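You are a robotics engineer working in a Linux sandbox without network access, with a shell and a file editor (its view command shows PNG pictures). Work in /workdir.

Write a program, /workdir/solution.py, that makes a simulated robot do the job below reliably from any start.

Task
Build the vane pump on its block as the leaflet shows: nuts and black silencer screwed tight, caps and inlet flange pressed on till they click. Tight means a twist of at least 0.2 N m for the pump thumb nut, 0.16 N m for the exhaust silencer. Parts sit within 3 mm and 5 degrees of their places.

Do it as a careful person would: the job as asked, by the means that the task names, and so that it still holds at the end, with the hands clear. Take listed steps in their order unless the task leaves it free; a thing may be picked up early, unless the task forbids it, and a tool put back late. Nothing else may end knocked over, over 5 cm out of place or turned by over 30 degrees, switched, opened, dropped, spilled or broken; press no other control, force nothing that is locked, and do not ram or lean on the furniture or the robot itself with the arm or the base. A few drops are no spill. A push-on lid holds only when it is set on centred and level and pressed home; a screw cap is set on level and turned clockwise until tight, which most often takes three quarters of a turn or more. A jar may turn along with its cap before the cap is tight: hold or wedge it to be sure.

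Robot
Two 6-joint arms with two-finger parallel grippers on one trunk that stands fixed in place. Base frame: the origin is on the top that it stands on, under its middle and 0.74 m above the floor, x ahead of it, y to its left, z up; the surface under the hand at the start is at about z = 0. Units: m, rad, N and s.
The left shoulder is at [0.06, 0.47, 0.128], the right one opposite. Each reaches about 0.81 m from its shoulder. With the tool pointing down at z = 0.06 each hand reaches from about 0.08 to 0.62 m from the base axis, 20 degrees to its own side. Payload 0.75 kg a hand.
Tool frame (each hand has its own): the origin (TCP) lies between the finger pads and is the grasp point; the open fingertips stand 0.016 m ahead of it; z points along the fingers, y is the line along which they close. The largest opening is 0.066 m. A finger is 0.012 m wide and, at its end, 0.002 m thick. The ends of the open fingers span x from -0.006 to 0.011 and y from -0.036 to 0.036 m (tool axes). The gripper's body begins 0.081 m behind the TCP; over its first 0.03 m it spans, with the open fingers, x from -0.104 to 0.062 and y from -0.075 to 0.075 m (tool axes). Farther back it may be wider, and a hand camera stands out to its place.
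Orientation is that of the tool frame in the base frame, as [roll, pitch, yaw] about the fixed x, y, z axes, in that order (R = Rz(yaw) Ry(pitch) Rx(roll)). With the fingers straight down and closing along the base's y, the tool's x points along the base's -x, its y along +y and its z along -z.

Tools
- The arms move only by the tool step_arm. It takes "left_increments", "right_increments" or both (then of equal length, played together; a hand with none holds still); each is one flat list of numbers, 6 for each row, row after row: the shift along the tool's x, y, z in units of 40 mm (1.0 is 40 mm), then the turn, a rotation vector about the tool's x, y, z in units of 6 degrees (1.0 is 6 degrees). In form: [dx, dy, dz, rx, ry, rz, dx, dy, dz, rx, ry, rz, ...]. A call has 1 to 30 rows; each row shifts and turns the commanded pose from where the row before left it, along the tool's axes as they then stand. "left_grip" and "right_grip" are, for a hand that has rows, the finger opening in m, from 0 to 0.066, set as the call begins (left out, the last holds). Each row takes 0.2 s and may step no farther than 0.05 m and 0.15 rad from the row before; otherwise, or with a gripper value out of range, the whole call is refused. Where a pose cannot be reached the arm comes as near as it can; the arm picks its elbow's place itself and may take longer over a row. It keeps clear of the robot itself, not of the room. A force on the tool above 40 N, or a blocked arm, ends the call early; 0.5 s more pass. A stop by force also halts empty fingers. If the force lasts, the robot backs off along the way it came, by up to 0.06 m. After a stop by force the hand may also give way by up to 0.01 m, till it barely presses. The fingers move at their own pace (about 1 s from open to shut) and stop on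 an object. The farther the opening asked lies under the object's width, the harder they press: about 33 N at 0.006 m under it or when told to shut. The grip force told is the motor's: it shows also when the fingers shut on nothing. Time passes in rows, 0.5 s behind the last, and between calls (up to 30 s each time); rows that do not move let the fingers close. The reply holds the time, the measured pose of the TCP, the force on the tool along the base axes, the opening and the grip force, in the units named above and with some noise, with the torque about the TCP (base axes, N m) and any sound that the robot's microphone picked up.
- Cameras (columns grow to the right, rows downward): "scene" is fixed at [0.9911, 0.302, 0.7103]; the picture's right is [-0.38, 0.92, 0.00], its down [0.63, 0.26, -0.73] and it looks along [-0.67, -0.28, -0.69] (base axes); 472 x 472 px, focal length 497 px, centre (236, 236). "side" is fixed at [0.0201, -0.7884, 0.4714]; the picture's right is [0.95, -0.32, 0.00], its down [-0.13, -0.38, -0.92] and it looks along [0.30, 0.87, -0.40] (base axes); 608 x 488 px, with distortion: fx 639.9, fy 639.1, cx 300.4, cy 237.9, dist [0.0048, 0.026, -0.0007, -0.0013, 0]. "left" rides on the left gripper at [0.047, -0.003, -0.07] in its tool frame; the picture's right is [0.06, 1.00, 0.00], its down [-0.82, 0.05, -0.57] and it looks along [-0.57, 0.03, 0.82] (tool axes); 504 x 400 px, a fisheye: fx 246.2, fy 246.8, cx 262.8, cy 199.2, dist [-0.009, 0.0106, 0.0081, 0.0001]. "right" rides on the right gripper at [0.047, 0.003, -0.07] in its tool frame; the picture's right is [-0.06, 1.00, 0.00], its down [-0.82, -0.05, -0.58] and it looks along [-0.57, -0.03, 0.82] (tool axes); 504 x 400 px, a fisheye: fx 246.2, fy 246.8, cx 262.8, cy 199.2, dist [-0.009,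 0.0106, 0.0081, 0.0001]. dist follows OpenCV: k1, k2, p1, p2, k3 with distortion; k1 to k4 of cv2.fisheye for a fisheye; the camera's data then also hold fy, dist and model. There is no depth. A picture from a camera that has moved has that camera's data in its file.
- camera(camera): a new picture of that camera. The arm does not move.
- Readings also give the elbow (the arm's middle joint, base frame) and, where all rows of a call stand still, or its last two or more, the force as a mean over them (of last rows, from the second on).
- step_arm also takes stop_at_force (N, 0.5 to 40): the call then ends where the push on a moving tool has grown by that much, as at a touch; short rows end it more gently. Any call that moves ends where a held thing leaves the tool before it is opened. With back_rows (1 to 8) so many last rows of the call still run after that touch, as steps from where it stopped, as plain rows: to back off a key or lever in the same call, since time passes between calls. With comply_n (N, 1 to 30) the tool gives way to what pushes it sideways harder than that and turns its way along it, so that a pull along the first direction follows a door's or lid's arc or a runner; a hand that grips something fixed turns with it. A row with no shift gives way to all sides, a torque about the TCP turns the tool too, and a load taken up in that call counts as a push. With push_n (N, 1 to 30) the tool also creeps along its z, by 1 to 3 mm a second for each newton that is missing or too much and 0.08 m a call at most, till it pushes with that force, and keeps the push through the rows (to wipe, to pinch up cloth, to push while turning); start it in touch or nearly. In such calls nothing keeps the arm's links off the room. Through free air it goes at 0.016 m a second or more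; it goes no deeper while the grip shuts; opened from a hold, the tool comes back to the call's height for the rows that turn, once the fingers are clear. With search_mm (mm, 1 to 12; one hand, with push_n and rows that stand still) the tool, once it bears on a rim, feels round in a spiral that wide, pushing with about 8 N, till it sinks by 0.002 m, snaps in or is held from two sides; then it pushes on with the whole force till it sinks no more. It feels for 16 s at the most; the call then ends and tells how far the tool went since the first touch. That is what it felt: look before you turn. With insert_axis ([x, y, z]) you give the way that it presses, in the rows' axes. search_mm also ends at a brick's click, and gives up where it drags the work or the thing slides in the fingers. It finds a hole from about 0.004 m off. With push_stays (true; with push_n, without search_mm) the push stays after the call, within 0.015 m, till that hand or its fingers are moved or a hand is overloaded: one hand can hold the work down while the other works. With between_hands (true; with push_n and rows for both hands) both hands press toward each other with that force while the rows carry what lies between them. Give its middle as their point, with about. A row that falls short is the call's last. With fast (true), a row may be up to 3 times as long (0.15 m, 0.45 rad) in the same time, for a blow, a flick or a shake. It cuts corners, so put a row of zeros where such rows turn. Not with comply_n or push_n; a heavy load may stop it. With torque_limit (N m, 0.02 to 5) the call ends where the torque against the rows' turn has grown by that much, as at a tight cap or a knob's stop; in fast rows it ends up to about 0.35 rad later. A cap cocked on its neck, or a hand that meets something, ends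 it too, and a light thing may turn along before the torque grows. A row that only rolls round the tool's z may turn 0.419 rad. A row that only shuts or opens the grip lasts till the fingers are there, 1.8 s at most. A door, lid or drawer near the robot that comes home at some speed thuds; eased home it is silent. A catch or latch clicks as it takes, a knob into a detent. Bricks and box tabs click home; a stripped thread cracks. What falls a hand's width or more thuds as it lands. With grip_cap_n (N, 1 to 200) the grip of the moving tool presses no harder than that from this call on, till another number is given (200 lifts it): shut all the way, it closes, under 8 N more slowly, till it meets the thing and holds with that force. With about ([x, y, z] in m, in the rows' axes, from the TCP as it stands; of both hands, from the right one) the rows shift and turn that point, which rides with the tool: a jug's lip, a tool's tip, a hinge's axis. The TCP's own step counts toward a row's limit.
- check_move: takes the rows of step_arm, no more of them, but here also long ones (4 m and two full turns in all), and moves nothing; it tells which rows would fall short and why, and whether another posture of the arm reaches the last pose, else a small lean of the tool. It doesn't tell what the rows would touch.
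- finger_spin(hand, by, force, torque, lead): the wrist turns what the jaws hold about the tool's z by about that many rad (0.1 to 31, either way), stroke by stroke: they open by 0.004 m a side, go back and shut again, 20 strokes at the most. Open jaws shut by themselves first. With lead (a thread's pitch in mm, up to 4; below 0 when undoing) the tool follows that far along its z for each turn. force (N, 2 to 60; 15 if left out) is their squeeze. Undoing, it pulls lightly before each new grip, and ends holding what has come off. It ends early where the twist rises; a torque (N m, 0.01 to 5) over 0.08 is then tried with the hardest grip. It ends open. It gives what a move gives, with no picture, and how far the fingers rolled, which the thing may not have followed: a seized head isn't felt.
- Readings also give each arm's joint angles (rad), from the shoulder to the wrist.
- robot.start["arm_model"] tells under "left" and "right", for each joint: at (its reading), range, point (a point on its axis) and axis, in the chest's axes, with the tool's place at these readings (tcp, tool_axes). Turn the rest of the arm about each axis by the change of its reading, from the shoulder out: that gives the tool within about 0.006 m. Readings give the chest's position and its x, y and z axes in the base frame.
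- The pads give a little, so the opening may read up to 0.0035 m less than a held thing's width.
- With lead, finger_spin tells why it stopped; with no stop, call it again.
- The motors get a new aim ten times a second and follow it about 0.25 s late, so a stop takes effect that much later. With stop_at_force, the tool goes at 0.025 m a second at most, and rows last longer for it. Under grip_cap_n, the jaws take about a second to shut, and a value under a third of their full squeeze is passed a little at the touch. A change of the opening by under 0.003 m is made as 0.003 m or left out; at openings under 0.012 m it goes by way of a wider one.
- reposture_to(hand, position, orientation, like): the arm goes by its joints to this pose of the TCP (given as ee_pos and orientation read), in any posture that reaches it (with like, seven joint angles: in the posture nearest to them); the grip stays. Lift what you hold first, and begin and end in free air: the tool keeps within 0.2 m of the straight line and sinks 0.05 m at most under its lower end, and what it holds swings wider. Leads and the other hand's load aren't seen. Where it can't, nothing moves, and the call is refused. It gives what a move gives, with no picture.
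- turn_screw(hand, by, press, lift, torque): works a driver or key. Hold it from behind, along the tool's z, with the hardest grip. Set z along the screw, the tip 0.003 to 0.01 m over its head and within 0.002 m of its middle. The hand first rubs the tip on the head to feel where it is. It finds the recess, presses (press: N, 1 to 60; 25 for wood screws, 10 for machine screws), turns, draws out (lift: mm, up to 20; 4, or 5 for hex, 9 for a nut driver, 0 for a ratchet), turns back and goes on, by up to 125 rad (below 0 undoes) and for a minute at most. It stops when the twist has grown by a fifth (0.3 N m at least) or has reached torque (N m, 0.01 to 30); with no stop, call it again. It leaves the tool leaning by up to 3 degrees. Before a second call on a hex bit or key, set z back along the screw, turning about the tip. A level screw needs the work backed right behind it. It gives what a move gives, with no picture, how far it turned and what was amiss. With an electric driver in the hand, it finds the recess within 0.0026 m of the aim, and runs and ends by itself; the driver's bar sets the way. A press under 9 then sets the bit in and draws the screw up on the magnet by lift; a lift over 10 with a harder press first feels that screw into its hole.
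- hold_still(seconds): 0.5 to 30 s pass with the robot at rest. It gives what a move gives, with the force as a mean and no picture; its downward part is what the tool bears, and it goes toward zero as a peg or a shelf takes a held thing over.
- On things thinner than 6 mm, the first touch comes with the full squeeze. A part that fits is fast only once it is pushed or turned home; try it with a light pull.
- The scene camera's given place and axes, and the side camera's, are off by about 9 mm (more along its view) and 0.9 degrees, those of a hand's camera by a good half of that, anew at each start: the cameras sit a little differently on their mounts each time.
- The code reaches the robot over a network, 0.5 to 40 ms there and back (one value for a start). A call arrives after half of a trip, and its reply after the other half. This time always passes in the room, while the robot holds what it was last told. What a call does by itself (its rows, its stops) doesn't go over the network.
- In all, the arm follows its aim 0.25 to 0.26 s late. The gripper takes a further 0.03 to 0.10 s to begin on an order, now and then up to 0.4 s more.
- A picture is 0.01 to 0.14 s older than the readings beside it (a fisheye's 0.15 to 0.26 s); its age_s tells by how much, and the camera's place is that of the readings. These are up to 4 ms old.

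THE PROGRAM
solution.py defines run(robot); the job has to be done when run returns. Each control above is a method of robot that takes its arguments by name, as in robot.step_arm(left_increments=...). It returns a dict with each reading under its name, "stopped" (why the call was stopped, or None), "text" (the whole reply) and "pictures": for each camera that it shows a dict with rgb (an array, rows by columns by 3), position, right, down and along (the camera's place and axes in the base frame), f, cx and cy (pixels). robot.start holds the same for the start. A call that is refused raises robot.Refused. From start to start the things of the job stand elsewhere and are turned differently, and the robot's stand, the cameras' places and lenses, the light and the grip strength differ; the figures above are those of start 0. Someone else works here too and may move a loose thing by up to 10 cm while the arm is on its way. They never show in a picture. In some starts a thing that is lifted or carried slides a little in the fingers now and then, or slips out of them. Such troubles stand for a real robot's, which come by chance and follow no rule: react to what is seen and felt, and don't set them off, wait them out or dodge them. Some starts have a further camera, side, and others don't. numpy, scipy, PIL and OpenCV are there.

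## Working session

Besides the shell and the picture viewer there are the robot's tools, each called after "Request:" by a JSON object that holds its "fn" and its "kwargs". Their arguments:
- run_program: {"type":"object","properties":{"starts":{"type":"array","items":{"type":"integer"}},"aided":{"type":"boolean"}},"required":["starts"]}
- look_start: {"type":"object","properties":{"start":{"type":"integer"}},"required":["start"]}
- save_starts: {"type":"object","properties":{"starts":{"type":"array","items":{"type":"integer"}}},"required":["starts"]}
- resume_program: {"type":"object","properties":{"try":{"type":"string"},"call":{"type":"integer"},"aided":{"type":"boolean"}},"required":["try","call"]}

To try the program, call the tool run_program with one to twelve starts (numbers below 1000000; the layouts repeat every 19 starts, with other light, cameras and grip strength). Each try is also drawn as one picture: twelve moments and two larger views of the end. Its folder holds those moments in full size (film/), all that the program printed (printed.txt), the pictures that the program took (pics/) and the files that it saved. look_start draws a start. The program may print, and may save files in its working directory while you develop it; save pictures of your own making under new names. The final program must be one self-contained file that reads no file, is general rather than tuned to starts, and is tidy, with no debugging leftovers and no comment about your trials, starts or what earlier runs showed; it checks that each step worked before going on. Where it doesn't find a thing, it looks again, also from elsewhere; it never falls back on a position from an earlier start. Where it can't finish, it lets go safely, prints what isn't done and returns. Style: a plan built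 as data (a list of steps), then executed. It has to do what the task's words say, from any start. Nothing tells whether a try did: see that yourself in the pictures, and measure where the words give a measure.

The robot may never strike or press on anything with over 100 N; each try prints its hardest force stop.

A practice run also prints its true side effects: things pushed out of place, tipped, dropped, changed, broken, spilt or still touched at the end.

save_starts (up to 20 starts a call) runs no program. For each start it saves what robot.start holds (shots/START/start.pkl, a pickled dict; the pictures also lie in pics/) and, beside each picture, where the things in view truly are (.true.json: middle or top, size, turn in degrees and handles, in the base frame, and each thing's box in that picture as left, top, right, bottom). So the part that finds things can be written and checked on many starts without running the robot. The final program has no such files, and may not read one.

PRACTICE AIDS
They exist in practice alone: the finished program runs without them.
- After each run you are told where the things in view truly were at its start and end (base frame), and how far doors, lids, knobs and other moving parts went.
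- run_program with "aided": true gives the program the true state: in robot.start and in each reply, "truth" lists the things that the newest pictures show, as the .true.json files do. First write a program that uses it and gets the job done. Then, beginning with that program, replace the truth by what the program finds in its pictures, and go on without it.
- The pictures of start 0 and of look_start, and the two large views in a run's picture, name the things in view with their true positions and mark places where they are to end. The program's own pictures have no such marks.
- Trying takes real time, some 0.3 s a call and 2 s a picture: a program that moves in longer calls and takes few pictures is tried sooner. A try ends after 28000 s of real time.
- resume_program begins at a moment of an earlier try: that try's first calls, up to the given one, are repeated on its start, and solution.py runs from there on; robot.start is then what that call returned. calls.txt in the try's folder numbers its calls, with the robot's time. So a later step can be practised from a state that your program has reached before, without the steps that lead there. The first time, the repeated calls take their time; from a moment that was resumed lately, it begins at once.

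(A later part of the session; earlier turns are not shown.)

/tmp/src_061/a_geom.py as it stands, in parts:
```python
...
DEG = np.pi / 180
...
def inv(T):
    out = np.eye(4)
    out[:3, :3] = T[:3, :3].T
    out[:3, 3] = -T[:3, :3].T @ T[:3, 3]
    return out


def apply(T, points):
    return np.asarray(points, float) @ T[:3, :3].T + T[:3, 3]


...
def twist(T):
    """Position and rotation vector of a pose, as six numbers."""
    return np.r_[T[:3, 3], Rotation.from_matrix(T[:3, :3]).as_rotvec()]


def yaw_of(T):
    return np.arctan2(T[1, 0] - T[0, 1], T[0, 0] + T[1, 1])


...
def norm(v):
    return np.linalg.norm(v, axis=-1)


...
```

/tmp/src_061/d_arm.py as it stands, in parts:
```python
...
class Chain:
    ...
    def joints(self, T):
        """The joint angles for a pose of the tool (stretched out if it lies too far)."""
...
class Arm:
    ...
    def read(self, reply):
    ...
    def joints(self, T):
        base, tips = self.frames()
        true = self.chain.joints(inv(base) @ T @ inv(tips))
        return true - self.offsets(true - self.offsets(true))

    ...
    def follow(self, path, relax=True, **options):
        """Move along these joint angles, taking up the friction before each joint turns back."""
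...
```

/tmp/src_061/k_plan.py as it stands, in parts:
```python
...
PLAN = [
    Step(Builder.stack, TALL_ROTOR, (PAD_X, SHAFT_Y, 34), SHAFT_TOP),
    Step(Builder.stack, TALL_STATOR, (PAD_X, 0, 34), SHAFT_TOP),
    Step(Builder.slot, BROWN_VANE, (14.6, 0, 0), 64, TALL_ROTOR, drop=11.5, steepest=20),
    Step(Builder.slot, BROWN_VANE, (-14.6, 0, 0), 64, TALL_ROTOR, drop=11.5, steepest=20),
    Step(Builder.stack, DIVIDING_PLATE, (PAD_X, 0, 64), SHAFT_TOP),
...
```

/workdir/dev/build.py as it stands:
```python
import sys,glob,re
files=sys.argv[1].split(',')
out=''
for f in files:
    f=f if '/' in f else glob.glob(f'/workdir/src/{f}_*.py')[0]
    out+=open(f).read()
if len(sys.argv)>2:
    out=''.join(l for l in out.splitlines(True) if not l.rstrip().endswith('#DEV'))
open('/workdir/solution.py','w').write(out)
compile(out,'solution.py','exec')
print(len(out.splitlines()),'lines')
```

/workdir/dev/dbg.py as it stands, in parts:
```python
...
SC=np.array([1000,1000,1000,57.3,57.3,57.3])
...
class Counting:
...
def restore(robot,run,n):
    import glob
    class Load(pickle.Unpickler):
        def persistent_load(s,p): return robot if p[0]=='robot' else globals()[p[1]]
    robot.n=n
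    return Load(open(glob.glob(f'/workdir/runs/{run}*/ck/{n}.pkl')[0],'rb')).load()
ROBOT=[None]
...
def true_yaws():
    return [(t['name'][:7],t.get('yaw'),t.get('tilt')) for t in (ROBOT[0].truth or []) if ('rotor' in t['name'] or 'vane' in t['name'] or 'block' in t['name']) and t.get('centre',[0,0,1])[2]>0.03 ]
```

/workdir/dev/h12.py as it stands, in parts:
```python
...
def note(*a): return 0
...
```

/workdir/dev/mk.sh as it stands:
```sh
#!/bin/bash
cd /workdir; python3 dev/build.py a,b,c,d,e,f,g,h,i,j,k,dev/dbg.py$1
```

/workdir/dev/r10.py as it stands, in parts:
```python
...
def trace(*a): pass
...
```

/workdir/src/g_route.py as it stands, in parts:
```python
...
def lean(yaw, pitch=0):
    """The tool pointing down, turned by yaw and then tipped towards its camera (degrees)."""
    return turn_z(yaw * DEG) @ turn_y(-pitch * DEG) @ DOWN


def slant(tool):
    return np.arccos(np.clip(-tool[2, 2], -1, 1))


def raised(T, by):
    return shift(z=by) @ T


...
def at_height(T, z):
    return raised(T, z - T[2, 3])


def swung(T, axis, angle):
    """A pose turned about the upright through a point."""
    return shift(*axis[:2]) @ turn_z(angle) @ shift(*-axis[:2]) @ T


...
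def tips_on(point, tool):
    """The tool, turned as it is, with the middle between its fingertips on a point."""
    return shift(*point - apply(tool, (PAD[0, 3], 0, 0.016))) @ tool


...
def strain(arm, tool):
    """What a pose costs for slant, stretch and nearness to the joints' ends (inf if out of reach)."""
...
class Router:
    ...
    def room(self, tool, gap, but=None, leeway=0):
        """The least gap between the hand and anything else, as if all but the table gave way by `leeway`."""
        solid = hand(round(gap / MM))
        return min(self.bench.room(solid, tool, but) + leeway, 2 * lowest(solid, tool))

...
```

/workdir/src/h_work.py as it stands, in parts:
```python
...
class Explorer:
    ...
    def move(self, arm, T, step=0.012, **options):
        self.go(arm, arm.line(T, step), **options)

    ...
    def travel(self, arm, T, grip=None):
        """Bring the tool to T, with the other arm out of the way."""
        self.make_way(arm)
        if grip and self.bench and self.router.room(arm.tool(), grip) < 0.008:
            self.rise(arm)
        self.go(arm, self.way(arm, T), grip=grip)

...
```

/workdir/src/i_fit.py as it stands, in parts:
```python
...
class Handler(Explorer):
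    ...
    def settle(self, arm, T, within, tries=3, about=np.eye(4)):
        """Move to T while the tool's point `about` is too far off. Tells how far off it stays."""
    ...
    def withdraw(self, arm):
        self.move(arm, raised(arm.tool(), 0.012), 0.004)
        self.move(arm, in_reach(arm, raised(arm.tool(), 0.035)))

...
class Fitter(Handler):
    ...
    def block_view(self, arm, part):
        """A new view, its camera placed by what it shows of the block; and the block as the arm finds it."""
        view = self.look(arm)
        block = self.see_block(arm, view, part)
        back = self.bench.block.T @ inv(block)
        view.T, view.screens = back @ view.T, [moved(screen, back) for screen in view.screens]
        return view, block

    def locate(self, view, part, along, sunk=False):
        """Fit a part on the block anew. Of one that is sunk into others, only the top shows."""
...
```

```bash
cd /workdir; cat src/h_work.py src/g_route.py
```

```text
# ---------------------------------------------------------------- moving and looking

PARKED = (0.3, 0.45, 0.3, 0, 0)
SURVEY = [(0.3, 0.42, 0.28, 0, 0), (0.36, 0.42, 0.28, 10, 30), (0.3, 0.17, 0.28, 0, 28), (0.28, 0.17, 0.27, 0, 0),
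          (0.28, 0.14, 0.27, -45, 0), (0.24, 0.17, 0.28, -90, 25), (0.24, 0.22, 0.27, -90, 0),
          (0.25, 0.24, 0.28, -170, 10), (0.27, 0.33, 0.27, 160, 0), (0.3, 0.42, 0.28, -90, 0)]
CLOSE_UPS = [(45, 10), (0, 0), (0, 30), (-45, 10), (-90, 20), (-135, 10)]
ALL_SIDES = [(0, 10), (-60, 15), (60, 15), (-120, 10), (120, 10), (180, 0), (0, 35), (-30, 35), (30, 35)]
ASLANT, PLUMB = (-0.3, 0, 0.954), (0, 0, 1)


def own_side(arm, x, y, z, yaw, pitch):
    """A pose given for the left hand, for either hand."""
    side = -arm.chain.sign
    return shift(x, side * y, z) @ lean(side * yaw, pitch)


def looking_at(arm, point, R, distance, along=ASLANT):
    """The pose of the tool, turned like R, whose camera has the point this far off along this line."""
    return shift(*(point - R[:3, :3] @ (arm.mount[:3, 3] + distance * np.array(along)))) @ R


def between(a, b):
    count = int(np.abs(b - a).max() / 0.06) + 1
    return [a + (b - a) * share for share in np.arange(1, count + 1) / count]


class Explorer:
    """Moves the arms clear of things, and learns from their cameras where everything is."""

    def __init__(self, robot):
        self.robot = robot
        self.arms = [Arm(robot, "left"), Arm(robot, "right")]
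        self.bench = self.router = self.calibration = None

    def go(self, arm, path, **options):
        """Follow these joint angles. The joints' friction alone can stop a move, so one stop is forgiven."""
        if not arm.follow(path, **options):
            arm.check_grip()
            nearest = int(np.argmin(norm(np.array(path) - arm.q)))
            if not arm.follow(path[nearest:], **{**options, "stride": 0.02}):
                raise Trouble(f"the {arm.side} arm was stopped: {arm.stopped}")

    def move(self, arm, T, step=0.012, **options):
        self.go(arm, arm.line(T, step), **options)

    def clear(self, arm, path):
        """The least gap to other things along these joint angles."""
        least = Solid.FAR
        for q in path if self.bench else ():
            tool = arm.tool(q)
            least = min(least, self.router.room(tool, arm.gap))
            if arm.held:
                least = min(least, self.bench.room(arm.held.kind.solid, tool @ arm.held.T))
        return least

    def way(self, arm, T):
        """Joint angles that lead up from here, over and down to T."""
        ways = []
        for height, by_home in ((CRUISE, 0), (0.24, 0), (0.3, 0), (CRUISE, 1), (0.3, 1)):
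            ends = (arm.tool(), T)
            start, end = (in_reach(arm, at_height(E, height)) if E[2, 3] < height else E for E in ends)
            stops = [arm.joints(E) for E in (start, *[own_side(arm, *PARKED)] * by_home, end)]
            over = [q for a, b in zip(stops, stops[1:]) for q in between(a, b)]
            ways.append((self.clear(arm, over), column(arm, ends[0], start) + over + column(arm, T, end)[-2::-1]))
            if ways[-1][0] > 0.015:
                break
        return max(ways, key=lambda way: way[0])[1] + [arm.joints(T)]

    def rise(self, arm):
        """Lift the hand straight up into free air."""
        path = column(arm, arm.tool(), at_height(arm.tool(), CRUISE - 0.01))
        if path:
            self.go(arm, path)

    def park(self, arm):
        T = own_side(arm, *PARKED)
        if norm(arm.tool()[:3, 3] - T[:3, 3]) > 0.04:
            self.go(arm, self.way(arm, T))

    def make_way(self, arm):
        self.park(self.arms[1 - self.arms.index(arm)])

    def travel(self, arm, T, grip=None):
        """Bring the tool to T, with the other arm out of the way."""
        self.make_way(arm)
        if grip and self.bench and self.router.room(arm.tool(), grip) < 0.008:
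            self.rise(arm)
        self.go(arm, self.way(arm, T), grip=grip)

    def shoot(self, arm, T):
        self.travel(arm, T, FULL_GAP)
        return arm, arm.q, arm.picture()

    def tour(self, higher=0):
        return [self.shoot(arm, raised(own_side(arm, *place), higher)) for arm in self.arms for place in SURVEY]

    def close_ups(self):
        middle = apply(self.bench.block.T, (0, 0, 0.03))
        poses = [(arm, looking_at(arm, middle, lean(-arm.chain.sign * yaw, pitch), 0.24))
                 for arm in self.arms[::-1] for yaw, pitch in CLOSE_UPS]
        return [self.shoot(arm, T) for arm, T in poses
                if strain(arm, T) < 1 and self.router.room(T, FULL_GAP) > 0.019]

    def find_block(self, shots):
        """A first calibration, from the pictures in which the block is plain to see. Tells whether it is."""
        sightings = []
        for arm, q, picture in shots:
            view = arm.view(picture, q)
            for _, T in Chart(view, (0.3, 0), 0.9, 0.004).matches(BLOCK.shape[:5], np.eye(4), 2 * np.pi, 2):
                fit = best_fit(view, BLOCK.shape, T, table_spread(T, 0.008, 0.012, 0.05, 0.05), 3)
                if fit.score > 0.45 and fit.share > 0.4:
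                    sightings.append((arm, q, view, fit))
        best = max((fit for *_, fit in sightings), key=lambda fit: fit.support, default=None)
        sightings = [(*where, fit) for *where, fit in sightings
                     if (np.abs(twist(inv(best.T) @ fit.T)) < [0.06] * 3 + [0.25] * 3).all()]
        if len({arm for arm, *_ in sightings}) < 2:
            return False
        self.calibration = Calibration(self.arms, shift(*best.T[:2, 3]) @ turn_z(yaw_of(best.T)))
        self.calibration.solve(sightings, 8)
        return True

    def calibrate(self, shots):
        sightings = []
        for arm, q, picture in shots:
            view = arm.view(picture, q)
            fit = best_fit(view, BLOCK.shape, self.calibration.block, self.calibration.doubt(arm, q), 3, (8, 4, 2, 2))
            if fit.score > 0.45 and fit.share > 0.25:
                sightings.append((arm, q, view, fit))
        self.calibration.solve(sightings)
        self.bench = Bench(self.calibration.block)
        self.router = Router(self.bench, self.arms)
        views = [arm.view(picture, q) for arm, q, picture in shots]
        self.bench.find_leaflet(views)
        trace('calibrated',len(sightings),twist(self.calibration.block)*SC,[a.errors[:6]*57.3 for a in self.arms]) #DEV
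        return views

    def survey(self):
        """Look over the whole table: calibrate the arms on the block, and find the parts."""
        for arm in self.arms:
            arm.restart()
        for higher in (0, -0.04, 0.04):
            shots = self.tour(higher)
            for arm in self.arms:
                arm.find_mount([picture for owner, _, picture in shots if owner is arm][::4])
            if self.find_block(shots):
                break
        else:
            raise Trouble("the block wasn't found")
        self.calibrate(shots)
        views = self.calibrate(shots + self.close_ups())
        for kind in SCATTERED:
            fit = self.bench.search(views, kind)
            if fit.score:
                self.bench.loose.append(Thing(kind, fit.T))
                self.bench.loose[-1].score=fit.score #DEV
        trace('found',[(p.kind.name,round(getattr(p,'score',0),2)) for p in self.bench.loose[4:]]) #DEV

    def look(self, arm):
        return arm.view(arm.picture())

    def refit(self, view, part, along):
        """Fit a part anew near where it was. Tells whether it is there. The plates and the lying silencer look
        much the same end for end, and a rotor however it is turned, so from near by these ways are tried too."""
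        kind, seen = part.kind, self.bench.screened(view, part.kind, part.T, part)
        upright = abs(part.T[2, 2]) > 0.9
        turn = 12 * along if kind.period or not upright else 0.001
        others = []
        if kind in ROTORS:
            others = [part.T @ turn_z(yaw * DEG) for yaw in range(12, 180, 12)]
        elif kind.period > np.pi:
            others = [part.T @ turn_z(np.pi)]
        elif kind is SILENCER and not upright:
            others = [swung(part.T, part.middle(), np.pi)]
        fits = [best_fit(seen, kind.shape, T, table_spread(T, along, 0.002, 0.008, turn), 5) for T in [part.T, *others]]
        fit = max(fits, key=lambda fit: 1.15 * fit.support + 2 if fit is fits[0] else fit.support)
        trace('refit',part.kind.name,round(fit.score,2),round(fit.share,2),twist(inv(part.T)@fit.T)*SC,note('refit',seen,[(part.kind.shape,fit.T)])) #DEV
        if fit.score < (0.33 if tint_fits(seen, kind, fit.T) else 0.55) or abs(fit.T[2, 3] - part.T[2, 3]) > 0.005:
            return False
        part.T = fit.T
        return True

    def viewpoints(self, arm, point, distance, turns, along=ASLANT):
        """Poses, turned by these yaws and pitches, from which the hand's camera can look at a point."""
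        for yaw, pitch in turns:
            T = looking_at(arm, point, lean(-arm.chain.sign * yaw, pitch), distance, along)
            if strain(arm, T) < 1.5 and self.router.room(T, FULL_GAP) > 0.015:
                yield T

    def views_of(self, point, *distances):
        """Views of a point from all round, by the nearer arm first."""
        for distance, arm in product(distances, sorted(self.arms, key=lambda arm: norm(arm.chain.shoulder - point))):
            for T in self.viewpoints(arm, point, distance, ALL_SIDES):
                self.travel(arm, T, FULL_GAP)
                yield self.look(arm)

    def confirm(self, part):
        """Look closely at what seems to be a part, and take it as a loose one if it is."""
        self.bench.loose.append(part)
        views = list(islice(self.views_of(part.middle(), 0.17, 0.22, 0.28), 3))
        fit = self.bench.identify(views, part) if views else Fit(part.T)
        trace('confirm',part.kind.name,len(views),round(fit.score,2),round(fit.support),Thing(part.kind,fit.T).middle()*1000,fit.T[2,:3],[note('confirm',self.bench.screened(v,part.kind,fit.T,part),[(part.kind.shape,fit.T)]) for v in views]) #DEV
        self.bench.loose.remove(part)
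        if (fit.score < 0.5 or self.bench.taken(apply(fit.T, [part.kind.solid.middle]))
                or np.mean([tint_fits(view, part.kind, fit.T) for view in views]) < 0.5):
            self.bench.ruled_out.append(part)
            return False
        part.T = fit.T
        self.bench.loose.append(part)
        return True

    def seek(self, kind, near=None):
        """Find a part of this kind: round about where it was, then anywhere."""
        def batches():
            nearby = self.views_of(near * [1, 1, 0], 0.28) if near is not None else iter(())
            yield from iter(lambda: list(islice(nearby, 2)), [])
            yield [arm.view(picture, q) for arm, q, picture in self.tour() + self.close_ups()]

        views, self.bench.ruled_out = [], []
        for batch in batches():
            views = batch + views
            for _ in range(2):
                fit = self.bench.search(views, kind, fallen=True)
                trace('seek',kind.name,len(views),round(fit.score,2),fit.score and Thing(kind,fit.T).middle()*1000,[note('seek',v,[(kind.shape,fit.T)] if fit.score else []) for v in batch[:2]]) #DEV
                if not fit.score:
                    break
                if self.confirm(Thing(kind, fit.T)):
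                    return self.bench.loose[-1]
        raise Trouble(f"no {kind.name} was found")

    def seek_again(self, part):
        self.bench.loose.remove(part)
        self.seek(part.kind, part.middle())


# ---------------------------------------------------------------- choosing grips and ways

CRUISE = 0.19
STEEPEST = 58
PAD = shift(0.0033, 0, 0.011)
Grasp = namedtuple("Grasp", "cost tool grip gap")
Leg = namedtuple("Leg", "arm take give target")


def lean(yaw, pitch=0):
    """The tool pointing down, turned by yaw and then tipped towards its camera (degrees)."""
    return turn_z(yaw * DEG) @ turn_y(-pitch * DEG) @ DOWN


def slant(tool):
    return np.arccos(np.clip(-tool[2, 2], -1, 1))


def raised(T, by):
    return shift(z=by) @ T


def backed(tool, by):
    """The tool drawn up and back, but not along the line on which its fingers close."""
    return shift(*by * unit((0, 0, 1) - tool[2, 1] * tool[:3, 1])) @ tool


def at_height(T, z):
    return raised(T, z - T[2, 3])


def swung(T, axis, angle):
    """A pose turned about the upright through a point."""
    return shift(*axis[:2]) @ turn_z(angle) @ shift(*-axis[:2]) @ T


def tips(tool):
    return apply(tool, FINGER_CORNERS[0][:4] * MM)


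def tips_on(point, tool):
    """The tool, turned as it is, with the middle between its fingertips on a point."""
    return shift(*point - apply(tool, (PAD[0, 3], 0, 0.016))) @ tool


@lru_cache(None)
def holds(kind, grip):
    """The poses of the tool in a part's frame for this grip. In each, the fingertips
    stay off the table however the part may lie."""
    found = []
    upwards = [np.array([0, 0, 1.0])] + [rest[2, :3] * (s, s, 1) for rest in kind.rests for s in (1, -1)]
    pitches = [0] if grip.endwise and not kind.period else np.r_[-4, 4, np.arange(-180, 180, 7.5)]
    pitches = [pitch for pitch in pitches if abs(pitch) < 35 or not grip.hooked]
    for yaw, pitch, roll in product(grip.sides, pitches, (90, -90) if grip.endwise else (0,)):
        G = shift(*grip.middle) @ turn_x(roll * DEG) @ lean(yaw, pitch) @ inv(PAD) @ shift(-grip.aside)
        for up in upwards:
            if abs(up @ G[:3, 1]) < 0.1 and up @ G[:3, 2] < -np.cos(STEEPEST * DEG):
                heights = kind.solid.points @ up
                floor = heights.min() + min(2.5 * MM, np.ptp(heights) / 3)
                G = shift(*up * max(floor - (tips(G) @ up).min(), 0)) @ G
        if grip.hooked or hand(round(grip.width / MM) + 3).apart(kind.solid, inv(G)) > 0:
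            found.append(G)
    return found


def strain(arm, tool):
    """What a pose costs for slant, stretch and nearness to the joints' ends (inf if out of reach)."""
    q = arm.joints(tool)
    if (q < LOWEST).any() or (q > HIGHEST).any():
        return np.inf
    return (0.3 * (slant(tool) / (35 * DEG)) ** 2 + 3 * max(1 - q[2], 0) ** 2 + 0.1 * q[3] ** 2
            + 0.01 * q[5] ** 2 + 2 * max(abs(q[5]) - 2.5, 0) ** 2 + 3 * max(q[4] - 1.9, 0, 0.5 - q[4]) ** 2)


def in_reach(arm, tool):
    """The pose, tipped outward as little as is needed to reach it with a bent elbow."""
    outward = unit((tool[:3, 3] - arm.chain.shoulder) * [1, 1, 0])
    for angle in np.arange(0, 45, 2.5) * DEG:
        tipped = pose(tool[:3, 3], np.cross(outward, (0, 0, angle))) @ shift(*-tool[:3, 3]) @ tool
        if arm.joints(tipped)[2] > 0.7:
            return tipped
    return tool


def column(arm, T, top):
    """Joint angles straight up from T to the height of `top`."""
    heights = np.linspace(T[2, 3], top[2, 3], int(abs(top[2, 3] - T[2, 3]) / 0.03) + 2)[1:]
    return [arm.joints(in_reach(arm, at_height(T, z))) for z in heights if z > T[2, 3]]


class Router:
    """Chooses the arm, the grip and, where one grip won't do, stops on the table on a part's way."""
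    LEG = 1.0

    def __init__(self, bench, arms):
        self.bench, self.arms = bench, arms
        self.barred = []

    def room(self, tool, gap, but=None, leeway=0):
        """The least gap between the hand and anything else, as if all but the table gave way by `leeway`."""
        solid = hand(round(gap / MM))
        return min(self.bench.room(solid, tool, but) + leeway, 2 * lowest(solid, tool))

    def grasp(self, arm, grip, tool, but=None, leeway=0, plumb=0):
        """The cost of coming down to this pose, the last of the way `plumb`, and the opening to do it with."""
        back = backed(tool, 0.05)
        above = [backed(tool, 0.02), in_reach(arm, back), in_reach(arm, at_height(back, CRUISE))]
        best = Grasp(np.inf, tool, grip, 0)
        if not all(arm.reaches(T) for T in above) or not arm.reaches(raised(tool, max(plumb, 0.025))):
            return best
        worry = sum(weight for other, T, weight in self.barred
                    if other is arm and norm(twist(inv(T) @ tool) / ROW) < 1.5)
        shut = self.room(tool, grip.width, but, leeway)
        for extra, gap in zip((0, 0.15, 1.5), grip.openings) if shut > MM else ():
            if worry + extra + 0.15 > best.cost:
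                break
            room = min(shut, self.room(tool, gap, but, leeway))
            if room > MM:
                room = min(room, *(self.room(T, gap, but, leeway) for T in above))
            if room > MM and worry + extra + (2.5 * MM / room) ** 2 < best.cost:
                best = Grasp(worry + extra + (2.5 * MM / room) ** 2, tool, grip, gap)
        return best

    def options(self, part, T, grips, steepest=STEEPEST, leeway=0, plumb=0):
        """For each arm and hold, the best grasp of the part if it were at T."""
        kind, found = part.kind, {}
        spins = [turn_z(a) for a in np.arange(0, 6.28, kind.period or 15 * DEG)]
        for index, (grip, G) in enumerate((grip, G) for grip in grips for G in holds(kind, grip)):
            tools = [tool for tool in (T @ spin @ G for spin in spins)
                     if abs(tool[2, 1]) < (0.75 if kind.period or leeway else 0.15) and slant(tool) < steepest * DEG]
            for arm in self.arms:
                best = Grasp(8.0, None, grip, 0)
                costs = [strain(arm, tool) + 0.4 * (slant(tool) / (steepest * DEG)) ** 2 + 8 * tool[2, 1] ** 2
                         for tool in tools]
                for cost, tool in sorted(zip(costs, tools), key=lambda pair: pair[0]):
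                    if cost + 0.05 > best.cost:
                        break
                    grasp = self.grasp(arm, grip, tool, part, leeway, plumb)
                    best = min(best, grasp._replace(cost=cost + grasp.cost), key=lambda grasp: grasp.cost)
                if best.tool is not None:
                    found[arm, index] = best
        return found

    def stops(self, part, rests):
        """Poses for a part, in these rests, on free spots of the table that are handy for both arms."""
        kind, spots = part.kind, []
        probe = Solid([Prism(circle(kind.solid.radius / MM + 25, step=6), 0, 60)])
        grid = [(x, y) for x in np.arange(0.12, 0.5, 0.02) for y in np.arange(-0.4, 0.41, 0.02)]
        for spot in sorted(grid, key=lambda spot: np.hypot(spot[0] - SHOULDER[0], abs(spot[1]) + SHOULDER[1])):
            if (len(spots) < 8 and all(norm(np.subtract(spot, other)) > 0.09 for other in spots)
                    and self.bench.room(probe, shift(*spot), part) > 0):
                spots.append(spot)
        return [shift(*spot) @ turn_z(yaw) @ rest for spot in spots for rest in rests
                for yaw in np.arange(0, (kind.period or 0.1) if abs(rest[2, 2]) > 0.9 else 6.28, 45 * DEG)]

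    def leg(self, taking, giving, target):
        """The cheapest leg that joins these options, with its cost."""
        shared = [(self.LEG + taking[key].cost + giving[key].cost, Leg(key[0], taking[key], giving[key], target))
                  for key in taking if key in giving]
        return min(shared, key=lambda pair: pair[0], default=(np.inf, None))

    def route(self, part, target, steepest, entry):
        """The legs that take a part to the target, straight down from the entry's height and at a limited slant."""
        kind, start = part.kind, self.options(part, part.T, part.kind.grips)
        goal = self.options(part, target, kind.grips[:1], steepest, plumb=entry + 0.004 - target[2, 3])
        if not start or not goal:
            return None
        cost, last = self.leg(start, goal, target)
        best = (cost, [last] if last else None)
        if cost < 2 * self.LEG + 1:
            return best[1]
        rests = [rest for rest in kind.rests if rest[2, 2] > (0.9 if part.T[2, 2] > 0.9 else -0.9)]
        stops = [(T, self.options(part, T, kind.grips)) for T in self.stops(part, rests)]
        reached = [(0.0, [], start)]
        for _ in range(3):
            further = []
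            for T, options in stops:
                ways = [(so_far, legs, *self.leg(taking, options, T)) for so_far, legs, taking in reached]
                so_far, legs, cost, leg = min(ways, key=lambda way: way[0] + way[2], default=(np.inf, 0, 0, 0))
                if so_far + cost + self.LEG < best[0]:
                    further.append((so_far + cost, legs + [leg], options))
                    rest, last = self.leg(options, goal, target)
                    if so_far + cost + rest < best[0]:
                        best = (so_far + cost + rest, legs + [leg, last])
            reached = further
        return best[1]

    def lift(self, part, leeway=0):
        """The best way to just pick a part up, as a leg that ends anywhere."""
        options = self.options(part, part.T, [*part.kind.grips, *part.kind.spares], leeway=leeway)
        arm, index = min(options, key=lambda key: options[key].cost, default=(None, None))
        return arm and Leg(arm, options[arm, index], None, None)

    def hinders(self, other, part):
        """Whether the fingers could get at the part if this other one were gone."""
        self.bench.loose.remove(other)
        freed = self.options(part, part.T, part.kind.grips)
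        self.bench.loose.append(other)
        return bool(freed)

    def unblock(self, part):
        """What to put elsewhere when a part has no route, and its leg: a neighbour that is in the way,
        else the part itself, if need be with the fingers brushing what is beside it."""
        neighbours = sorted(self.bench.loose, key=lambda other: norm(other.middle() - part.middle()))[1:4]
        hemmed_in = not self.options(part, part.T, part.kind.grips)
        tries = [(other, 0) for other in neighbours if hemmed_in and self.hinders(other, part)]
        for thing, leeway in tries + [(part, 0), (part, 0.0015), (part, 0.003)]:
            leg = self.lift(thing, leeway)
            if leg:
                return thing, leg
        return part, None
```

```bash
cd /workdir; cat > dev/z11.py <<'EOF'

def run(robot):
    robot=ROBOT[0]=Counting(robot)
    RUN,N,K=CASES[CASE]
    F=restore(robot,RUN,N); step=PLAN[K]
    for a in F.arms: a.read(robot.start)
    arm=min(F.arms,key=lambda a:norm(a.tool()[:3,3]-F.bench.block.T[:3,3]))
    rotor=[t for t in F.bench.built if t.kind is step.host][0]
    top=apply(rotor.T,(0,0,rotor.kind.height))
    R=min((lean(yaw_of(rotor.T)/DEG+y,p) for y in (0,180) for p in (0,10,-10,20,-20)),key=lambda R:strain(arm,tips_on(top,R)))
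    tool=tips_on(top,R)
    print(arm.side,slant(tool)/DEG,F.router.room(raised(tool,0.003),0.026))
    F.travel(arm,raised(tool,0.06),0.026)
    F.move(arm,raised(tool,0.02))
    view,block=F.block_view(arm,rotor)
    tool=block@inv(F.bench.block.T)@tool; top=apply(block@inv(F.bench.block.T),top)
    F.settle(arm,raised(tool,0.004),0.001,2)
    def show(tag):
        view,b=F.block_view(arm,rotor)
        fit=F.locate(view,rotor,0.0005,True); rotor.T=at_height(fit.T,rotor.T[2,3])
        print(tag,'hand',round(yaw_of(arm.tool()@inv(tool))/DEG,1),(arm.tool()-tool)[:3,3]*1000,arm.force,'seen',round(fit.score,2),round(fit.share,2),(twist(inv(F.bench.block.T)@fit.T)*SC)[[0,1,5]],[t for t in true_yaws() if t[0] in (step.host.name[:7],step.kind.name[:7])],note('rotor',fit.seen,[(fit.shape,fit.T)]))
    show('above')
    F.move(arm,raised(tool,-DEPTH),0.003,relax=False)
    show('down')
    for ang in (4,8,12,8,4,0,-4,-8,-12,-8,-4,-2,0,2,4):
        arm.follow([arm.joints(swung(raised(tool,-DEPTH),top,ang*DEG))],relax=False)
        show(ang)
    F.withdraw(arm)
    show('up')
CASES=[('065_start404',571,8),('065_start403',484,8),('065_start404',258,3),('065_start403',245,3)]
CASE=0
DEPTH=0.004
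EOF
dev/mk.sh ,dev/z11.py
```

```text
2298 lines
```

Request:
{"fn": "resume_program", "kwargs": {"try": "065_start404", "call": 571, "aided": true}}

```text
start 404: the program ran to its end; ended at 1197 s after 42 calls; force stops 0; side effects: none; picture: runs/066_start404/film.png
truly, at the start (base frame, m): tall rotor middle [0.061, 0.122, 0.015], turned 58.0 degrees; tall stator middle [0.082, 0.266, 0.015], turned 26.0 degrees; dividing plate middle [0.383, 0.378, 0.005], turned -37.0 degrees; short rotor middle [0.392, 0.028, 0.01], turned -84.0 degrees; short stator middle [0.159, -0.24, 0.01], turned 39.0 degrees; end plate middle [0.413, -0.385, 0.006], turned -33.0 degrees; brown vane middle [0.14, 0.054, 0.019], turned -90.0 degrees; brown vane middle [0.14, 0.018, 0.019], turned -90.0 degrees; black vane middle [0.14, -0.018, 0.014], turned -90.0 degrees; black vane middle [0.14, -0.054, 0.014], turned -90.0 degrees; pump thumb nut middle [0.275, 0.138, 0.009], turned 71.0 degrees; pump thumb nut middle [0.566, -0.164, 0.009], turned -97.0 degrees; shaft cap middle [0.141, -0.107, 0.009], turned 24.0 degrees; inlet flange middle [0.168, 0.13, 0.015], turned 170.0 degrees; ballast cap middle [0.316, -0.148, 0.009], turned 23.0 degrees; exhaust silencer middle [0.411, -0.167, 0.016], turned 81.0 degrees
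truly, at the end (base frame, m): tall rotor middle [0.29, 0.006, 0.049], turned 88.0 degrees; tall stator middle [0.291, 0.0, 0.049], turned -90.0 degrees; dividing plate middle [0.29, 0.0, 0.069], turned -90.0 degrees; short rotor middle [0.29, 0.006, 0.084], turned -89.0 degrees; short stator middle [0.29, -0.001, 0.084], turned -90.0 degrees; end plate middle [0.413, -0.385, 0.006], turned -33.0 degrees; brown vane middle [0.276, 0.006, 0.049], turned 89.0 degrees; brown vane middle [0.304, 0.006, 0.049], turned -89.0 degrees; black vane middle [0.304, 0.006, 0.084], turned -89.0 degrees; black vane middle [0.275, 0.005, 0.084], turned -84.0 degrees; pump thumb nut middle [0.275, 0.138, 0.009], turned 71.0 degrees; pump thumb nut middle [0.566, -0.164, 0.009], turned -97.0 degrees; shaft cap middle [0.141, -0.107, 0.009], turned 24.0 degrees; inlet flange middle [0.168, 0.13, 0.015], turned 170.0 degrees; ballast cap middle [0.316, -0.148, 0.009], turned 23.0 degrees; exhaust silencer middle [0.411, -0.167, 0.016], turned 81.0 degrees
-1.3] seen 0.92 0.31 [29.24  5.95  2.67] [('short r', -87.0, 0), ('black v', -89.0, 0), ('black v', -84.0, 180)] 7
8 hand 7.9 [-1.67  2.2   0.53] [-6.1 -9.8  3.5] seen 0.94 0.31 [29.25  6.    3.13] [('short r', -87.0, 0), ('black v', -89.0, 0), ('black v', -84.0, 180)] 9
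12 hand 11.8 [-2.68  2.59  0.13] [ 3.3 10.4 14. ] seen 0.96 0.3 [29.28  5.97  3.13] [('short r', -87.0, 0), ('black v', -89.0, 0), ('black v', -84.0, 180)] 11
8 hand 8.2 [-1.78  2.08  0.58] [ 7.7 20.2 18.3] seen 0.96 0.3 [29.23  6.03  3.4 ] [('short r', -87.0, 0), ('black v', -89.0, 0), ('black v', -84.0, 180)] 13
4 hand 4.3 [-0.88  1.    0.39] [-1.1 -0.7  7.2] seen 0.93 0.31 [29.18  5.65  2.76] [('short r', -87.0, 0), ('black v', -89.0, 0), ('black v', -84.0, 180)] 15
0 hand -0.1 [-0.28  0.19  0.53] [ -6.9 -13.4   3.5] seen 0.95 0.3 [29.17  5.56  2.4 ] [('short r', -88.0, 0), ('black v', -89.0, 0), ('black v', -84.0, 180)] 17
-4 hand -4.1 [0.74 0.   0.23] [-3.1 -4.7  6.3] seen 0.93 0.3 [29.14  5.58  2.18] [('short r', -88.0, 0), ('black v', -89.0, 0), ('black v', -84.0, 180)] 19
-8 hand -8.1 [ 1.25 -0.47  0.26] [ 1.   0.1 10.1] seen 0.95 0.31 [29.2   5.62  0.44] [('short r', -89.0, 0), ('black v', -89.0, 0), ('black v', -84.0, 180)] 21
-12 hand -12.1 [ 2.06 -0.88  0.31] [ 4.   2.1 10.9] seen 0.96 0.34 [29.21  5.65  0.4 ] [('short r', -90.0, 0), ('black v', -89.0, 0), ('black v', -84.0, 180)] 23
-8 hand -8.7 [ 1.46 -0.38  0.35] [10.9 17.7 18.8] seen 0.95 0.34 [29.16  5.66  0.37] [('short r', -90.0, 0), ('black v', -89.0, 0), ('black v', -84.0, 180)] 25
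-4 hand -4.5 [0.34 0.11 0.24] [ 0.5 -0.6  8.2] seen 0.93 0.3 [29.14  5.66  0.45] [('short r', -89.0, 0), ('black v', -89.0, 0), ('black v', -84.0, 180)] 27
-2 hand -2.4 [-0.16  0.71  0.26] [ 3.   4.8 10.7] seen 0.94 0.3 [29.09  5.65  0.5 ] [('short r', -89.0, 0), ('black v', -89.0, 0), ('black v', -84.0, 180)] 29
0 hand -0.4 [-0.56  1.01  0.28] [-2.9 -5.9  3.9] seen 0.96 0.31 [29.09  5.68  0.65] [('short r', -89.0, 0), ('black v', -89.0, 0), ('black v', -84.0, 180)] 31
2 hand 1.6 [-0.97  1.3   0.37] [-10.3 -22.4  -1. ] seen 0.95 0.31 [29.13  5.7   0.63] [('short r', -89.0, 0), ('black v', -89.0, 0), ('black v', -84.0, 180)] 33
4 hand 4.1 [-0.77  1.79  0.39] [-10.1 -20.2  -0.2] seen 0.91 0.31 [29.23  5.79  0.66] [('short r', -89.0, 0), ('black v', -89.0, 0), ('black v', -84.0, 180)] 35
up hand 3.9 [ 0.19  3.7  44.21] [ 5.7 14.2  4. ] seen 0.98 0.58 [29.69  5.99  1.02] [('short r', -89.0, 0), ('black v', -89.0, 0), ('black v', -84.0, 180)] 37
```

```bash
cd /workdir; cat runs/066_start404/printed.txt; ls runs/066_start404 runs/066_start404/o; cat dev/sheet.py
```

```text
right 0.0 0.0029760108367890836
above hand -0.3 [-1.71 -0.41  5.18] [ -6.8 -16.   -7.4] seen 0.88 0.3 [29.28  5.59  1.68] [('short r', -89.0, 0), ('black v', -91.0, 0), ('black v', -84.0, 180)] 3
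down hand -0.0 [-1.68  0.31  0.27] [ 6.5 16.9 19. ] seen 0.93 0.31 [29.14  5.56  1.32] [('short r', -89.0, 0), ('black v', -91.0, 0), ('black v', -84.0, 180)] 5
4 hand 3.8 [-1.07  1.79  0.48] [-10.2 -22.5  -1.3] seen 0.92 0.31 [29.24  5.95  2.67] [('short r', -87.0, 0), ('black v', -89.0, 0), ('black v', -84.0, 180)] 7
8 hand 7.9 [-1.67  2.2   0.53] [-6.1 -9.8  3.5] seen 0.94 0.31 [29.25  6.    3.13] [('short r', -87.0, 0), ('black v', -89.0, 0), ('black v', -84.0, 180)] 9
12 hand 11.8 [-2.68  2.59  0.13] [ 3.3 10.4 14. ] seen 0.96 0.3 [29.28  5.97  3.13] [('short r', -87.0, 0), ('black v', -89.0, 0), ('black v', -84.0, 180)] 11
8 hand 8.2 [-1.78  2.08  0.58] [ 7.7 20.2 18.3] seen 0.96 0.3 [29.23  6.03  3.4 ] [('short r', -87.0, 0), ('black v', -89.0, 0), ('black v', -84.0, 180)] 13
4 hand 4.3 [-0.88  1.    0.39] [-1.1 -0.7  7.2] seen 0.93 0.31 [29.18  5.65  2.76] [('short r', -87.0, 0), ('black v', -89.0, 0), ('black v', -84.0, 180)] 15
0 hand -0.1 [-0.28  0.19  0.53] [ -6.9 -13.4   3.5] seen 0.95 0.3 [29.17  5.56  2.4 ] [('short r', -88.0, 0), ('black v', -89.0, 0), ('black v', -84.0, 180)] 17
-4 hand -4.1 [0.74 0.   0.23] [-3.1 -4.7  6.3] seen 0.93 0.3 [29.14  5.58  2.18] [('short r', -88.0, 0), ('black v', -89.0, 0), ('black v', -84.0, 180)] 19
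-8 hand -8.1 [ 1.25 -0.47  0.26] [ 1.   0.1 10.1] seen 0.95 0.31 [29.2   5.62  0.44] [('short r', -89.0, 0), ('black v', -89.0, 0), ('black v', -84.0, 180)] 21
-12 hand -12.1 [ 2.06 -0.88  0.31] [ 4.   2.1 10.9] seen 0.96 0.34 [29.21  5.65  0.4 ] [('short r', -90.0, 0), ('black v', -89.0, 0), ('black v', -84.0, 180)] 23
-8 hand -8.7 [ 1.46 -0.38  0.35] [10.9 17.7 18.8] seen 0.95 0.34 [29.16  5.66  0.37] [('short r', -90.0, 0), ('black v', -89.0, 0), ('black v', -84.0, 180)] 25
-4 hand -4.5 [0.34 0.11 0.24] [ 0.5 -0.6  8.2] seen 0.93 0.3 [29.14  5.66  0.45] [('short r', -89.0, 0), ('black v', -89.0, 0), ('black v', -84.0, 180)] 27
-2 hand -2.4 [-0.16  0.71  0.26] [ 3.   4.8 10.7] seen 0.94 0.3 [29.09  5.65  0.5 ] [('short r', -89.0, 0), ('black v', -89.0, 0), ('black v', -84.0, 180)] 29
0 hand -0.4 [-0.56  1.01  0.28] [-2.9 -5.9  3.9] seen 0.96 0.31 [29.09  5.68  0.65] [('short r', -89.0, 0), ('black v', -89.0, 0), ('black v', -84.0, 180)] 31
2 hand 1.6 [-0.97  1.3   0.37] [-10.3 -22.4  -1. ] seen 0.95 0.31 [29.13  5.7   0.63] [('short r', -89.0, 0), ('black v', -89.0, 0), ('black v', -84.0, 180)] 33
4 hand 4.1 [-0.77  1.79  0.39] [-10.1 -20.2  -0.2] seen 0.91 0.31 [29.23  5.79  0.66] [('short r', -89.0, 0), ('black v', -89.0, 0), ('black v', -84.0, 180)] 35
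up hand 3.9 [ 0.19  3.7  44.21] [ 5.7 14.2  4. ] seen 0.98 0.58 [29.69  5.99  1.02] [('short r', -89.0, 0), ('black v', -89.0, 0), ('black v', -84.0, 180)] 37
runs/066_start404:
calls.txt
film
film.png
o
pics
printed.txt
replies.txt
solution.py
trace.txt

runs/066_start404/o:
001.pkl
001_block.jpg
002.pkl
002_block.jpg
003.pkl
003_rotor.jpg
004.pkl
004_block.jpg
005.pkl
005_rotor.jpg
006.pkl
006_block.jpg
007.pkl
007_rotor.jpg
008.pkl
008_block.jpg
009.pkl
009_rotor.jpg
010.pkl
010_block.jpg
011.pkl
011_rotor.jpg
012.pkl
012_block.jpg
013.pkl
013_rotor.jpg
014.pkl
014_block.jpg
015.pkl
015_rotor.jpg
016.pkl
016_block.jpg
017.pkl
017_rotor.jpg
018.pkl
018_block.jpg
019.pkl
019_rotor.jpg
020.pkl
020_block.jpg
021.pkl
021_rotor.jpg
022.pkl
022_block.jpg
023.pkl
023_rotor.jpg
024.pkl
024_block.jpg
025.pkl
025_rotor.jpg
026.pkl
026_block.jpg
027.pkl
027_rotor.jpg
028.pkl
028_block.jpg
029.pkl
029_rotor.jpg
030.pkl
030_block.jpg
031.pkl
031_rotor.jpg
032.pkl
032_block.jpg
033.pkl
033_rotor.jpg
034.pkl
034_block.jpg
035.pkl
035_rotor.jpg
036.pkl
036_block.jpg
037.pkl
037_rotor.jpg
import sys,glob,cv2,numpy as np,os
run,a,b=sys.argv[1],int(sys.argv[2]),int(sys.argv[3]); cols=int(sys.argv[4]) if len(sys.argv)>4 else 5
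crop=[int(x) for x in sys.argv[5].split(',')] if len(sys.argv)>5 else None; sc=float(sys.argv[6]) if len(sys.argv)>6 else 0.6
fs=sorted((int(os.path.basename(f).split('_')[0]),f) for f in glob.glob(f'/workdir/runs/{run}/pics/*.png'))
ims=[]
for n,f in fs:
    if a<=n<=b:
        im=cv2.imread(f)
        if crop: im=im[crop[1]:crop[3],crop[0]:crop[2]]
        im=cv2.resize(im,None,fx=sc,fy=sc,interpolation=cv2.INTER_AREA if sc<1 else cv2.INTER_CUBIC)
        cv2.putText(im,os.path.basename(f)[:-4],(3,14),0,0.5,(0,0,255),1); ims.append(im)
while len(ims)%cols: ims.append(ims[0]*0)
cv2.imwrite('/workdir/v/a.png',np.vstack([np.hstack(ims[i:i+cols]) for i in range(0,len(ims),cols)]))
```

```bash
cd /workdir; cat > dev/spin.py <<'EOF'
import re,glob,sys,ast
rows=[]
for f in sorted(glob.glob('runs/*/trace.txt')):
    if f[5:8]<sys.argv[1]: continue
    hist=[];step=None
    for l in open(f):
        m=re.match(r'\[\d+\] ===== (\d+)',l)
        if m: step=int(m.group(1)); hist=[]
        m=re.match(r'\[\d+\] (aside|drawn|pinch|eased) (.*?) (\[\(.*\])$',l.strip())
        if not m: continue
        v=[float(x) for x in m.group(2).split()]; t=ast.literal_eval(m.group(3))
        if m.group(1)=='aside': hist=[(None,v[0],t)]
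        elif m.group(1) in('drawn','eased'): hist.append((v[0],v[1],t))
        elif hist and v[0]<1:
            w=lambda a:((a+90)+90)%180-90
            def get(t):
                host='tall ro' if step<5 else 'short r'; k='brown v' if step<5 else 'black v'
                return [w(a) for n,a,_ in t if n==host],[w(a) for n,a,_ in t if n==k],[ti for n,a,ti in t if n==k]
            r0,v0,ti=get(hist[-1][2]); r1,v1,_=get(t)
            push=hist[-1][0]-hist[-1][1] if hist[-1][0] is not None else 0
            moved=hist[-1][1]-hist[-2][1] if len(hist)>1 else 0
            print(f[5:17],step,f'push {push:5.2f} moved {moved:5.2f} aside {hist[-1][1]:5.2f}','rotor',r0,r1,'vanes',v0,v1,'tilt',ti, '  <<<' if v1 and max(map(abs,v1))>=4 else '')
EOF
python3 dev/spin.py 062
```

```text
Traceback (most recent call last):
  File "/workdir/dev/spin.py", line 19, in <module>
    r0,v0,ti=get(hist[-1][2]); r1,v1,_=get(t)
             ~~~^^^^^^^^^^^^^
  File "/workdir/dev/spin.py", line 17, in get
    host='tall ro' if step<5 else 'short r'; k='brown v' if step<5 else 'black v'
                      ^^^^^^
TypeError: '<' not supported between instances of 'NoneType' and 'int'
```

```bash
cd /workdir; sed -i 's/elif hist and v\[0\]<1:/elif hist and v[0]<1 and step is not None:/' dev/spin.py; python3 dev/spin.py 062
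```

```text
063_start315 2 push -0.11 moved -0.93 aside -0.24 rotor [0.0] [3.0] vanes [0.0] [4.0] tilt [0]   <<<
063_start315 3 push -0.76 moved -2.06 aside -0.98 rotor [1.0] [1.0] vanes [0.0, 0.0] [0.0, 0.0] tilt [0, 0] 
063_start315 7 push  0.26 moved -1.12 aside -0.55 rotor [0.0] [0.0] vanes [0.0] [0.0] tilt [0] 
063_start315 8 push -0.66 moved -0.02 aside  0.71 rotor [1.0] [0.0] vanes [1.0, 0.0] [1.0, 0.0] tilt [0, 0] 
063_start325 2 push -0.05 moved  1.58 aside  0.56 rotor [-1.0] [-1.0] vanes [0.0] [1.0] tilt [0] 
063_start325 3 push -1.73 moved -0.08 aside -1.27 rotor [1.0] [1.0] vanes [1.0, 0.0] [1.0, 0.0] tilt [0, 0] 
063_start325 7 push -0.05 moved -1.57 aside -0.49 rotor [0.0] [0.0] vanes [0.0] [0.0] tilt [1] 
063_start325 8 push  0.32 moved  0.97 aside  0.64 rotor [1.0] [1.0] vanes [0.0, 0.0] [0.0, 0.0] tilt [0, 0] 
063_start334 2 push  0.10 moved -0.32 aside -0.17 rotor [0.0] [0.0] vanes [0.0] [0.0] tilt [1] 
063_start334 3 push  0.82 moved  1.18 aside  0.82 rotor [-1.0] [-1.0] vanes [0.0, 0.0] [-1.0, 0.0] tilt [1, 0] 
063_start334 7 push  0.21 moved -0.60 aside -0.34 rotor [0.0] [0.0] vanes [0.0] [0.0] tilt [0] 
063_start334 8 push -0.77 moved -1.23 aside -2.23 rotor [6.0] [6.0] vanes [1.0, 0.0] [1.0, 1.0] tilt [0, 0] 
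063_start336 2 push -0.10 moved  0.16 aside  0.12 rotor [-1.0] [-1.0] vanes [0.0] [-1.0] tilt [1] 
063_start336 3 push -0.01 moved  0.68 aside  1.35 rotor [0.0] [0.0] vanes [0.0, 0.0] [1.0, 0.0] tilt [0, 0] 
063_start336 7 push  0.25 moved  0.69 aside  0.06 rotor [0.0] [0.0] vanes [0.0] [0.0] tilt [3] 
063_start336 8 push  0.19 moved  0.03 aside  0.71 rotor [1.0] [1.0] vanes [1.0, 0.0] [1.0, 1.0] tilt [0, 1] 
063_start343 2 push  0.49 moved -1.20 aside -0.73 rotor [0.0] [0.0] vanes [0.0] [0.0] tilt [0] 
063_start343 3 push -1.57 moved -0.36 aside -1.40 rotor [2.0] [2.0] vanes [1.0, 0.0] [4.0, 0.0] tilt [1, 0]   <<<
063_start343 7 push  0.76 moved -1.44 aside -0.99 rotor [1.0] [1.0] vanes [0.0] [0.0] tilt [0] 
063_start343 8 push  0.86 moved -1.26 aside -0.72 rotor [0.0] [0.0] vanes [0.0, -1.0] [0.0, 0.0] tilt [0, 0] 
065_start325 2 push -0.11 moved  0.43 aside  0.22 rotor [0.0] [0.0] vanes [0.0] [0.0] tilt [1] 
065_start325 3 push  0.21 moved -1.22 aside -0.81 rotor [0.0] [0.0] vanes [0.0, -1.0] [0.0, -1.0] tilt [0, 0] 
065_start325 7 push  0.87 moved  0.36 aside -0.46 rotor [-1.0] [-1.0] vanes [0.0] [0.0] tilt [1] 
065_start325 8 push  0.64 moved -0.32 aside -0.43 rotor [0.0] [0.0] vanes [1.0, 0.0] [1.0, 0.0] tilt [0, 0] 
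065_start330 2 push  1.02 moved  0.83 aside -0.40 rotor [-1.0] [-1.0] vanes [0.0] [0.0] tilt [0] 
065_start330 3 push  1.42 moved -0.14 aside -0.11 rotor [1.0] [1.0] vanes [0.0, 1.0] [1.0, 1.0] tilt [1, 0] 
065_start330 7 push -0.08 moved -0.53 aside -0.12 rotor [0.0] [0.0] vanes [0.0] [0.0] tilt [1] 
065_start330 8 push -0.03 moved  0.52 aside  0.17 rotor [1.0] [2.0] vanes [1.0, 0.0] [1.0, 0.0] tilt [0, 1] 
065_start334 2 push  0.01 moved -0.82 aside -0.28 rotor [0.0] [0.0] vanes [0.0] [0.0] tilt [1] 
065_start334 3 push -1.15 moved  2.57 aside  0.98 rotor [0.0] [0.0] vanes [0.0, 0.0] [-2.0, 0.0] tilt [1, 0] 
065_start334 7 push  0.43 moved -0.29 aside -0.38 rotor [-1.0] [-1.0] vanes [0.0] [0.0] tilt [2] 
065_start334 8 push  0.54 moved  1.08 aside  0.17 rotor [0.0] [0.0] vanes [1.0, 0.0] [1.0, 1.0] tilt [0, 1] 
065_start343 2 push  0.56 moved  0.19 aside -0.31 rotor [0.0] [0.0] vanes [0.0] [0.0] tilt [0] 
065_start343 3 push  1.86 moved -2.88 aside -0.76 rotor [0.0] [0.0] vanes [0.0, 0.0] [0.0, 0.0] tilt [0, 0] 
065_start343 7 push -0.06 moved  1.13 aside  0.42 rotor [1.0] [1.0] vanes [0.0] [0.0] tilt [0] 
065_start343 8 push  1.35 moved -2.41 aside -0.31 rotor [0.0] [0.0] vanes [-1.0, 0.0] [-1.0, 1.0] tilt [0, 0] 
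065_start400 2 push -0.72 moved -1.02 aside  0.14 rotor [1.0] [1.0] vanes [0.0] [2.0] tilt [0] 
065_start400 3 push  1.64 moved -2.57 aside -0.68 rotor [0.0] [0.0] vanes [0.0, 0.0] [0.0, 0.0] tilt [0, 0] 
065_start400 7 push  0.61 moved  0.00 aside -0.41 rotor [0.0] [0.0] vanes [0.0] [-1.0] tilt [0] 
065_start400 8 push  1.44 moved -2.18 aside  0.12 rotor [0.0] [0.0] vanes [-1.0, 0.0] [-1.0, -2.0] tilt [0, 0] 
065_start401 2 push -0.23 moved -0.31 aside  0.05 rotor [0.0] [0.0] vanes [0.0] [0.0] tilt [0] 
065_start401 3 push  0.88 moved -0.81 aside  0.06 rotor [0.0] [0.0] vanes [0.0, 0.0] [0.0, 0.0] tilt [1, 0] 
065_start401 7 push -0.05 moved  0.93 aside  0.34 rotor [1.0] [1.0] vanes [0.0] [1.0] tilt [1] 
065_start401 8 push -0.04 moved -0.22 aside -0.11 rotor [1.0] [0.0] vanes [-1.0, 0.0] [-1.0, -1.0] tilt [0, 1] 
065_start402 2 push  0.32 moved -0.18 aside -0.27 rotor [0.0] [0.0] vanes [0.0] [1.0] tilt [1] 
065_start402 3 push -0.98 moved  2.11 aside  1.21 rotor [0.0] [0.0] vanes [0.0, 1.0] [0.0, 1.0] tilt [1, 0] 
065_start402 7 push -0.01 moved  0.99 aside  0.34 rotor [0.0] [0.0] vanes [0.0] [0.0] tilt [0] 
065_start402 8 push  0.31 moved  0.42 aside  0.80 rotor [1.0] [1.0] vanes [0.0, 0.0] [0.0, 0.0] tilt [0, 1] 
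065_start403 2 push  1.27 moved  0.50 aside -0.68 rotor [-1.0] [-1.0] vanes [0.0] [-1.0] tilt [1] 
065_start403 3 push  1.63 moved  0.01 aside  0.55 rotor [1.0] [1.0] vanes [1.0, 1.0] [1.0, 1.0] tilt [1, 0] 
065_start403 7 push  0.74 moved  0.04 aside -0.48 rotor [-1.0] [-1.0] vanes [0.0] [-2.0] tilt [0] 
065_start403 8 push  1.33 moved  0.45 aside  1.67 rotor [-1.0] [-3.0] vanes [-1.0, -1.0] [-2.0, -5.0] tilt [0, 4]   <<<
065_start404 2 push  0.45 moved -0.40 aside -0.43 rotor [3.0] [3.0] vanes [0.0] [3.0] tilt [0] 
065_start404 3 push -0.75 moved -0.12 aside  0.66 rotor [-1.0] [-2.0] vanes [0.0, 1.0] [-1.0, 1.0] tilt [1, 0] 
065_start404 7 push  0.50 moved  1.43 aside  0.14 rotor [0.0] [0.0] vanes [0.0] [0.0] tilt [0] 
065_start404 8 push -0.12 moved -0.47 aside -1.22 rotor [1.0] [1.0] vanes [-1.0, 0.0] [-1.0, 6.0] tilt [0, 178]   <<<
065_start405 2 push  0.53 moved -0.11 aside -0.39 rotor [0.0] [0.0] vanes [0.0] [0.0] tilt [0] 
065_start405 3 push  0.82 moved  0.67 aside  0.70 rotor [-1.0] [-1.0] vanes [0.0, 1.0] [0.0, 1.0] tilt [0, 0] 
065_start405 7 push  0.05 moved -0.98 aside -0.36 rotor [-1.0] [-1.0] vanes [0.0] [3.0] tilt [1] 
065_start405 8 push  0.60 moved  0.79 aside  0.33 rotor [1.0] [1.0] vanes [2.0, 0.0] [2.0, 1.0] tilt [0, 1] 
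```

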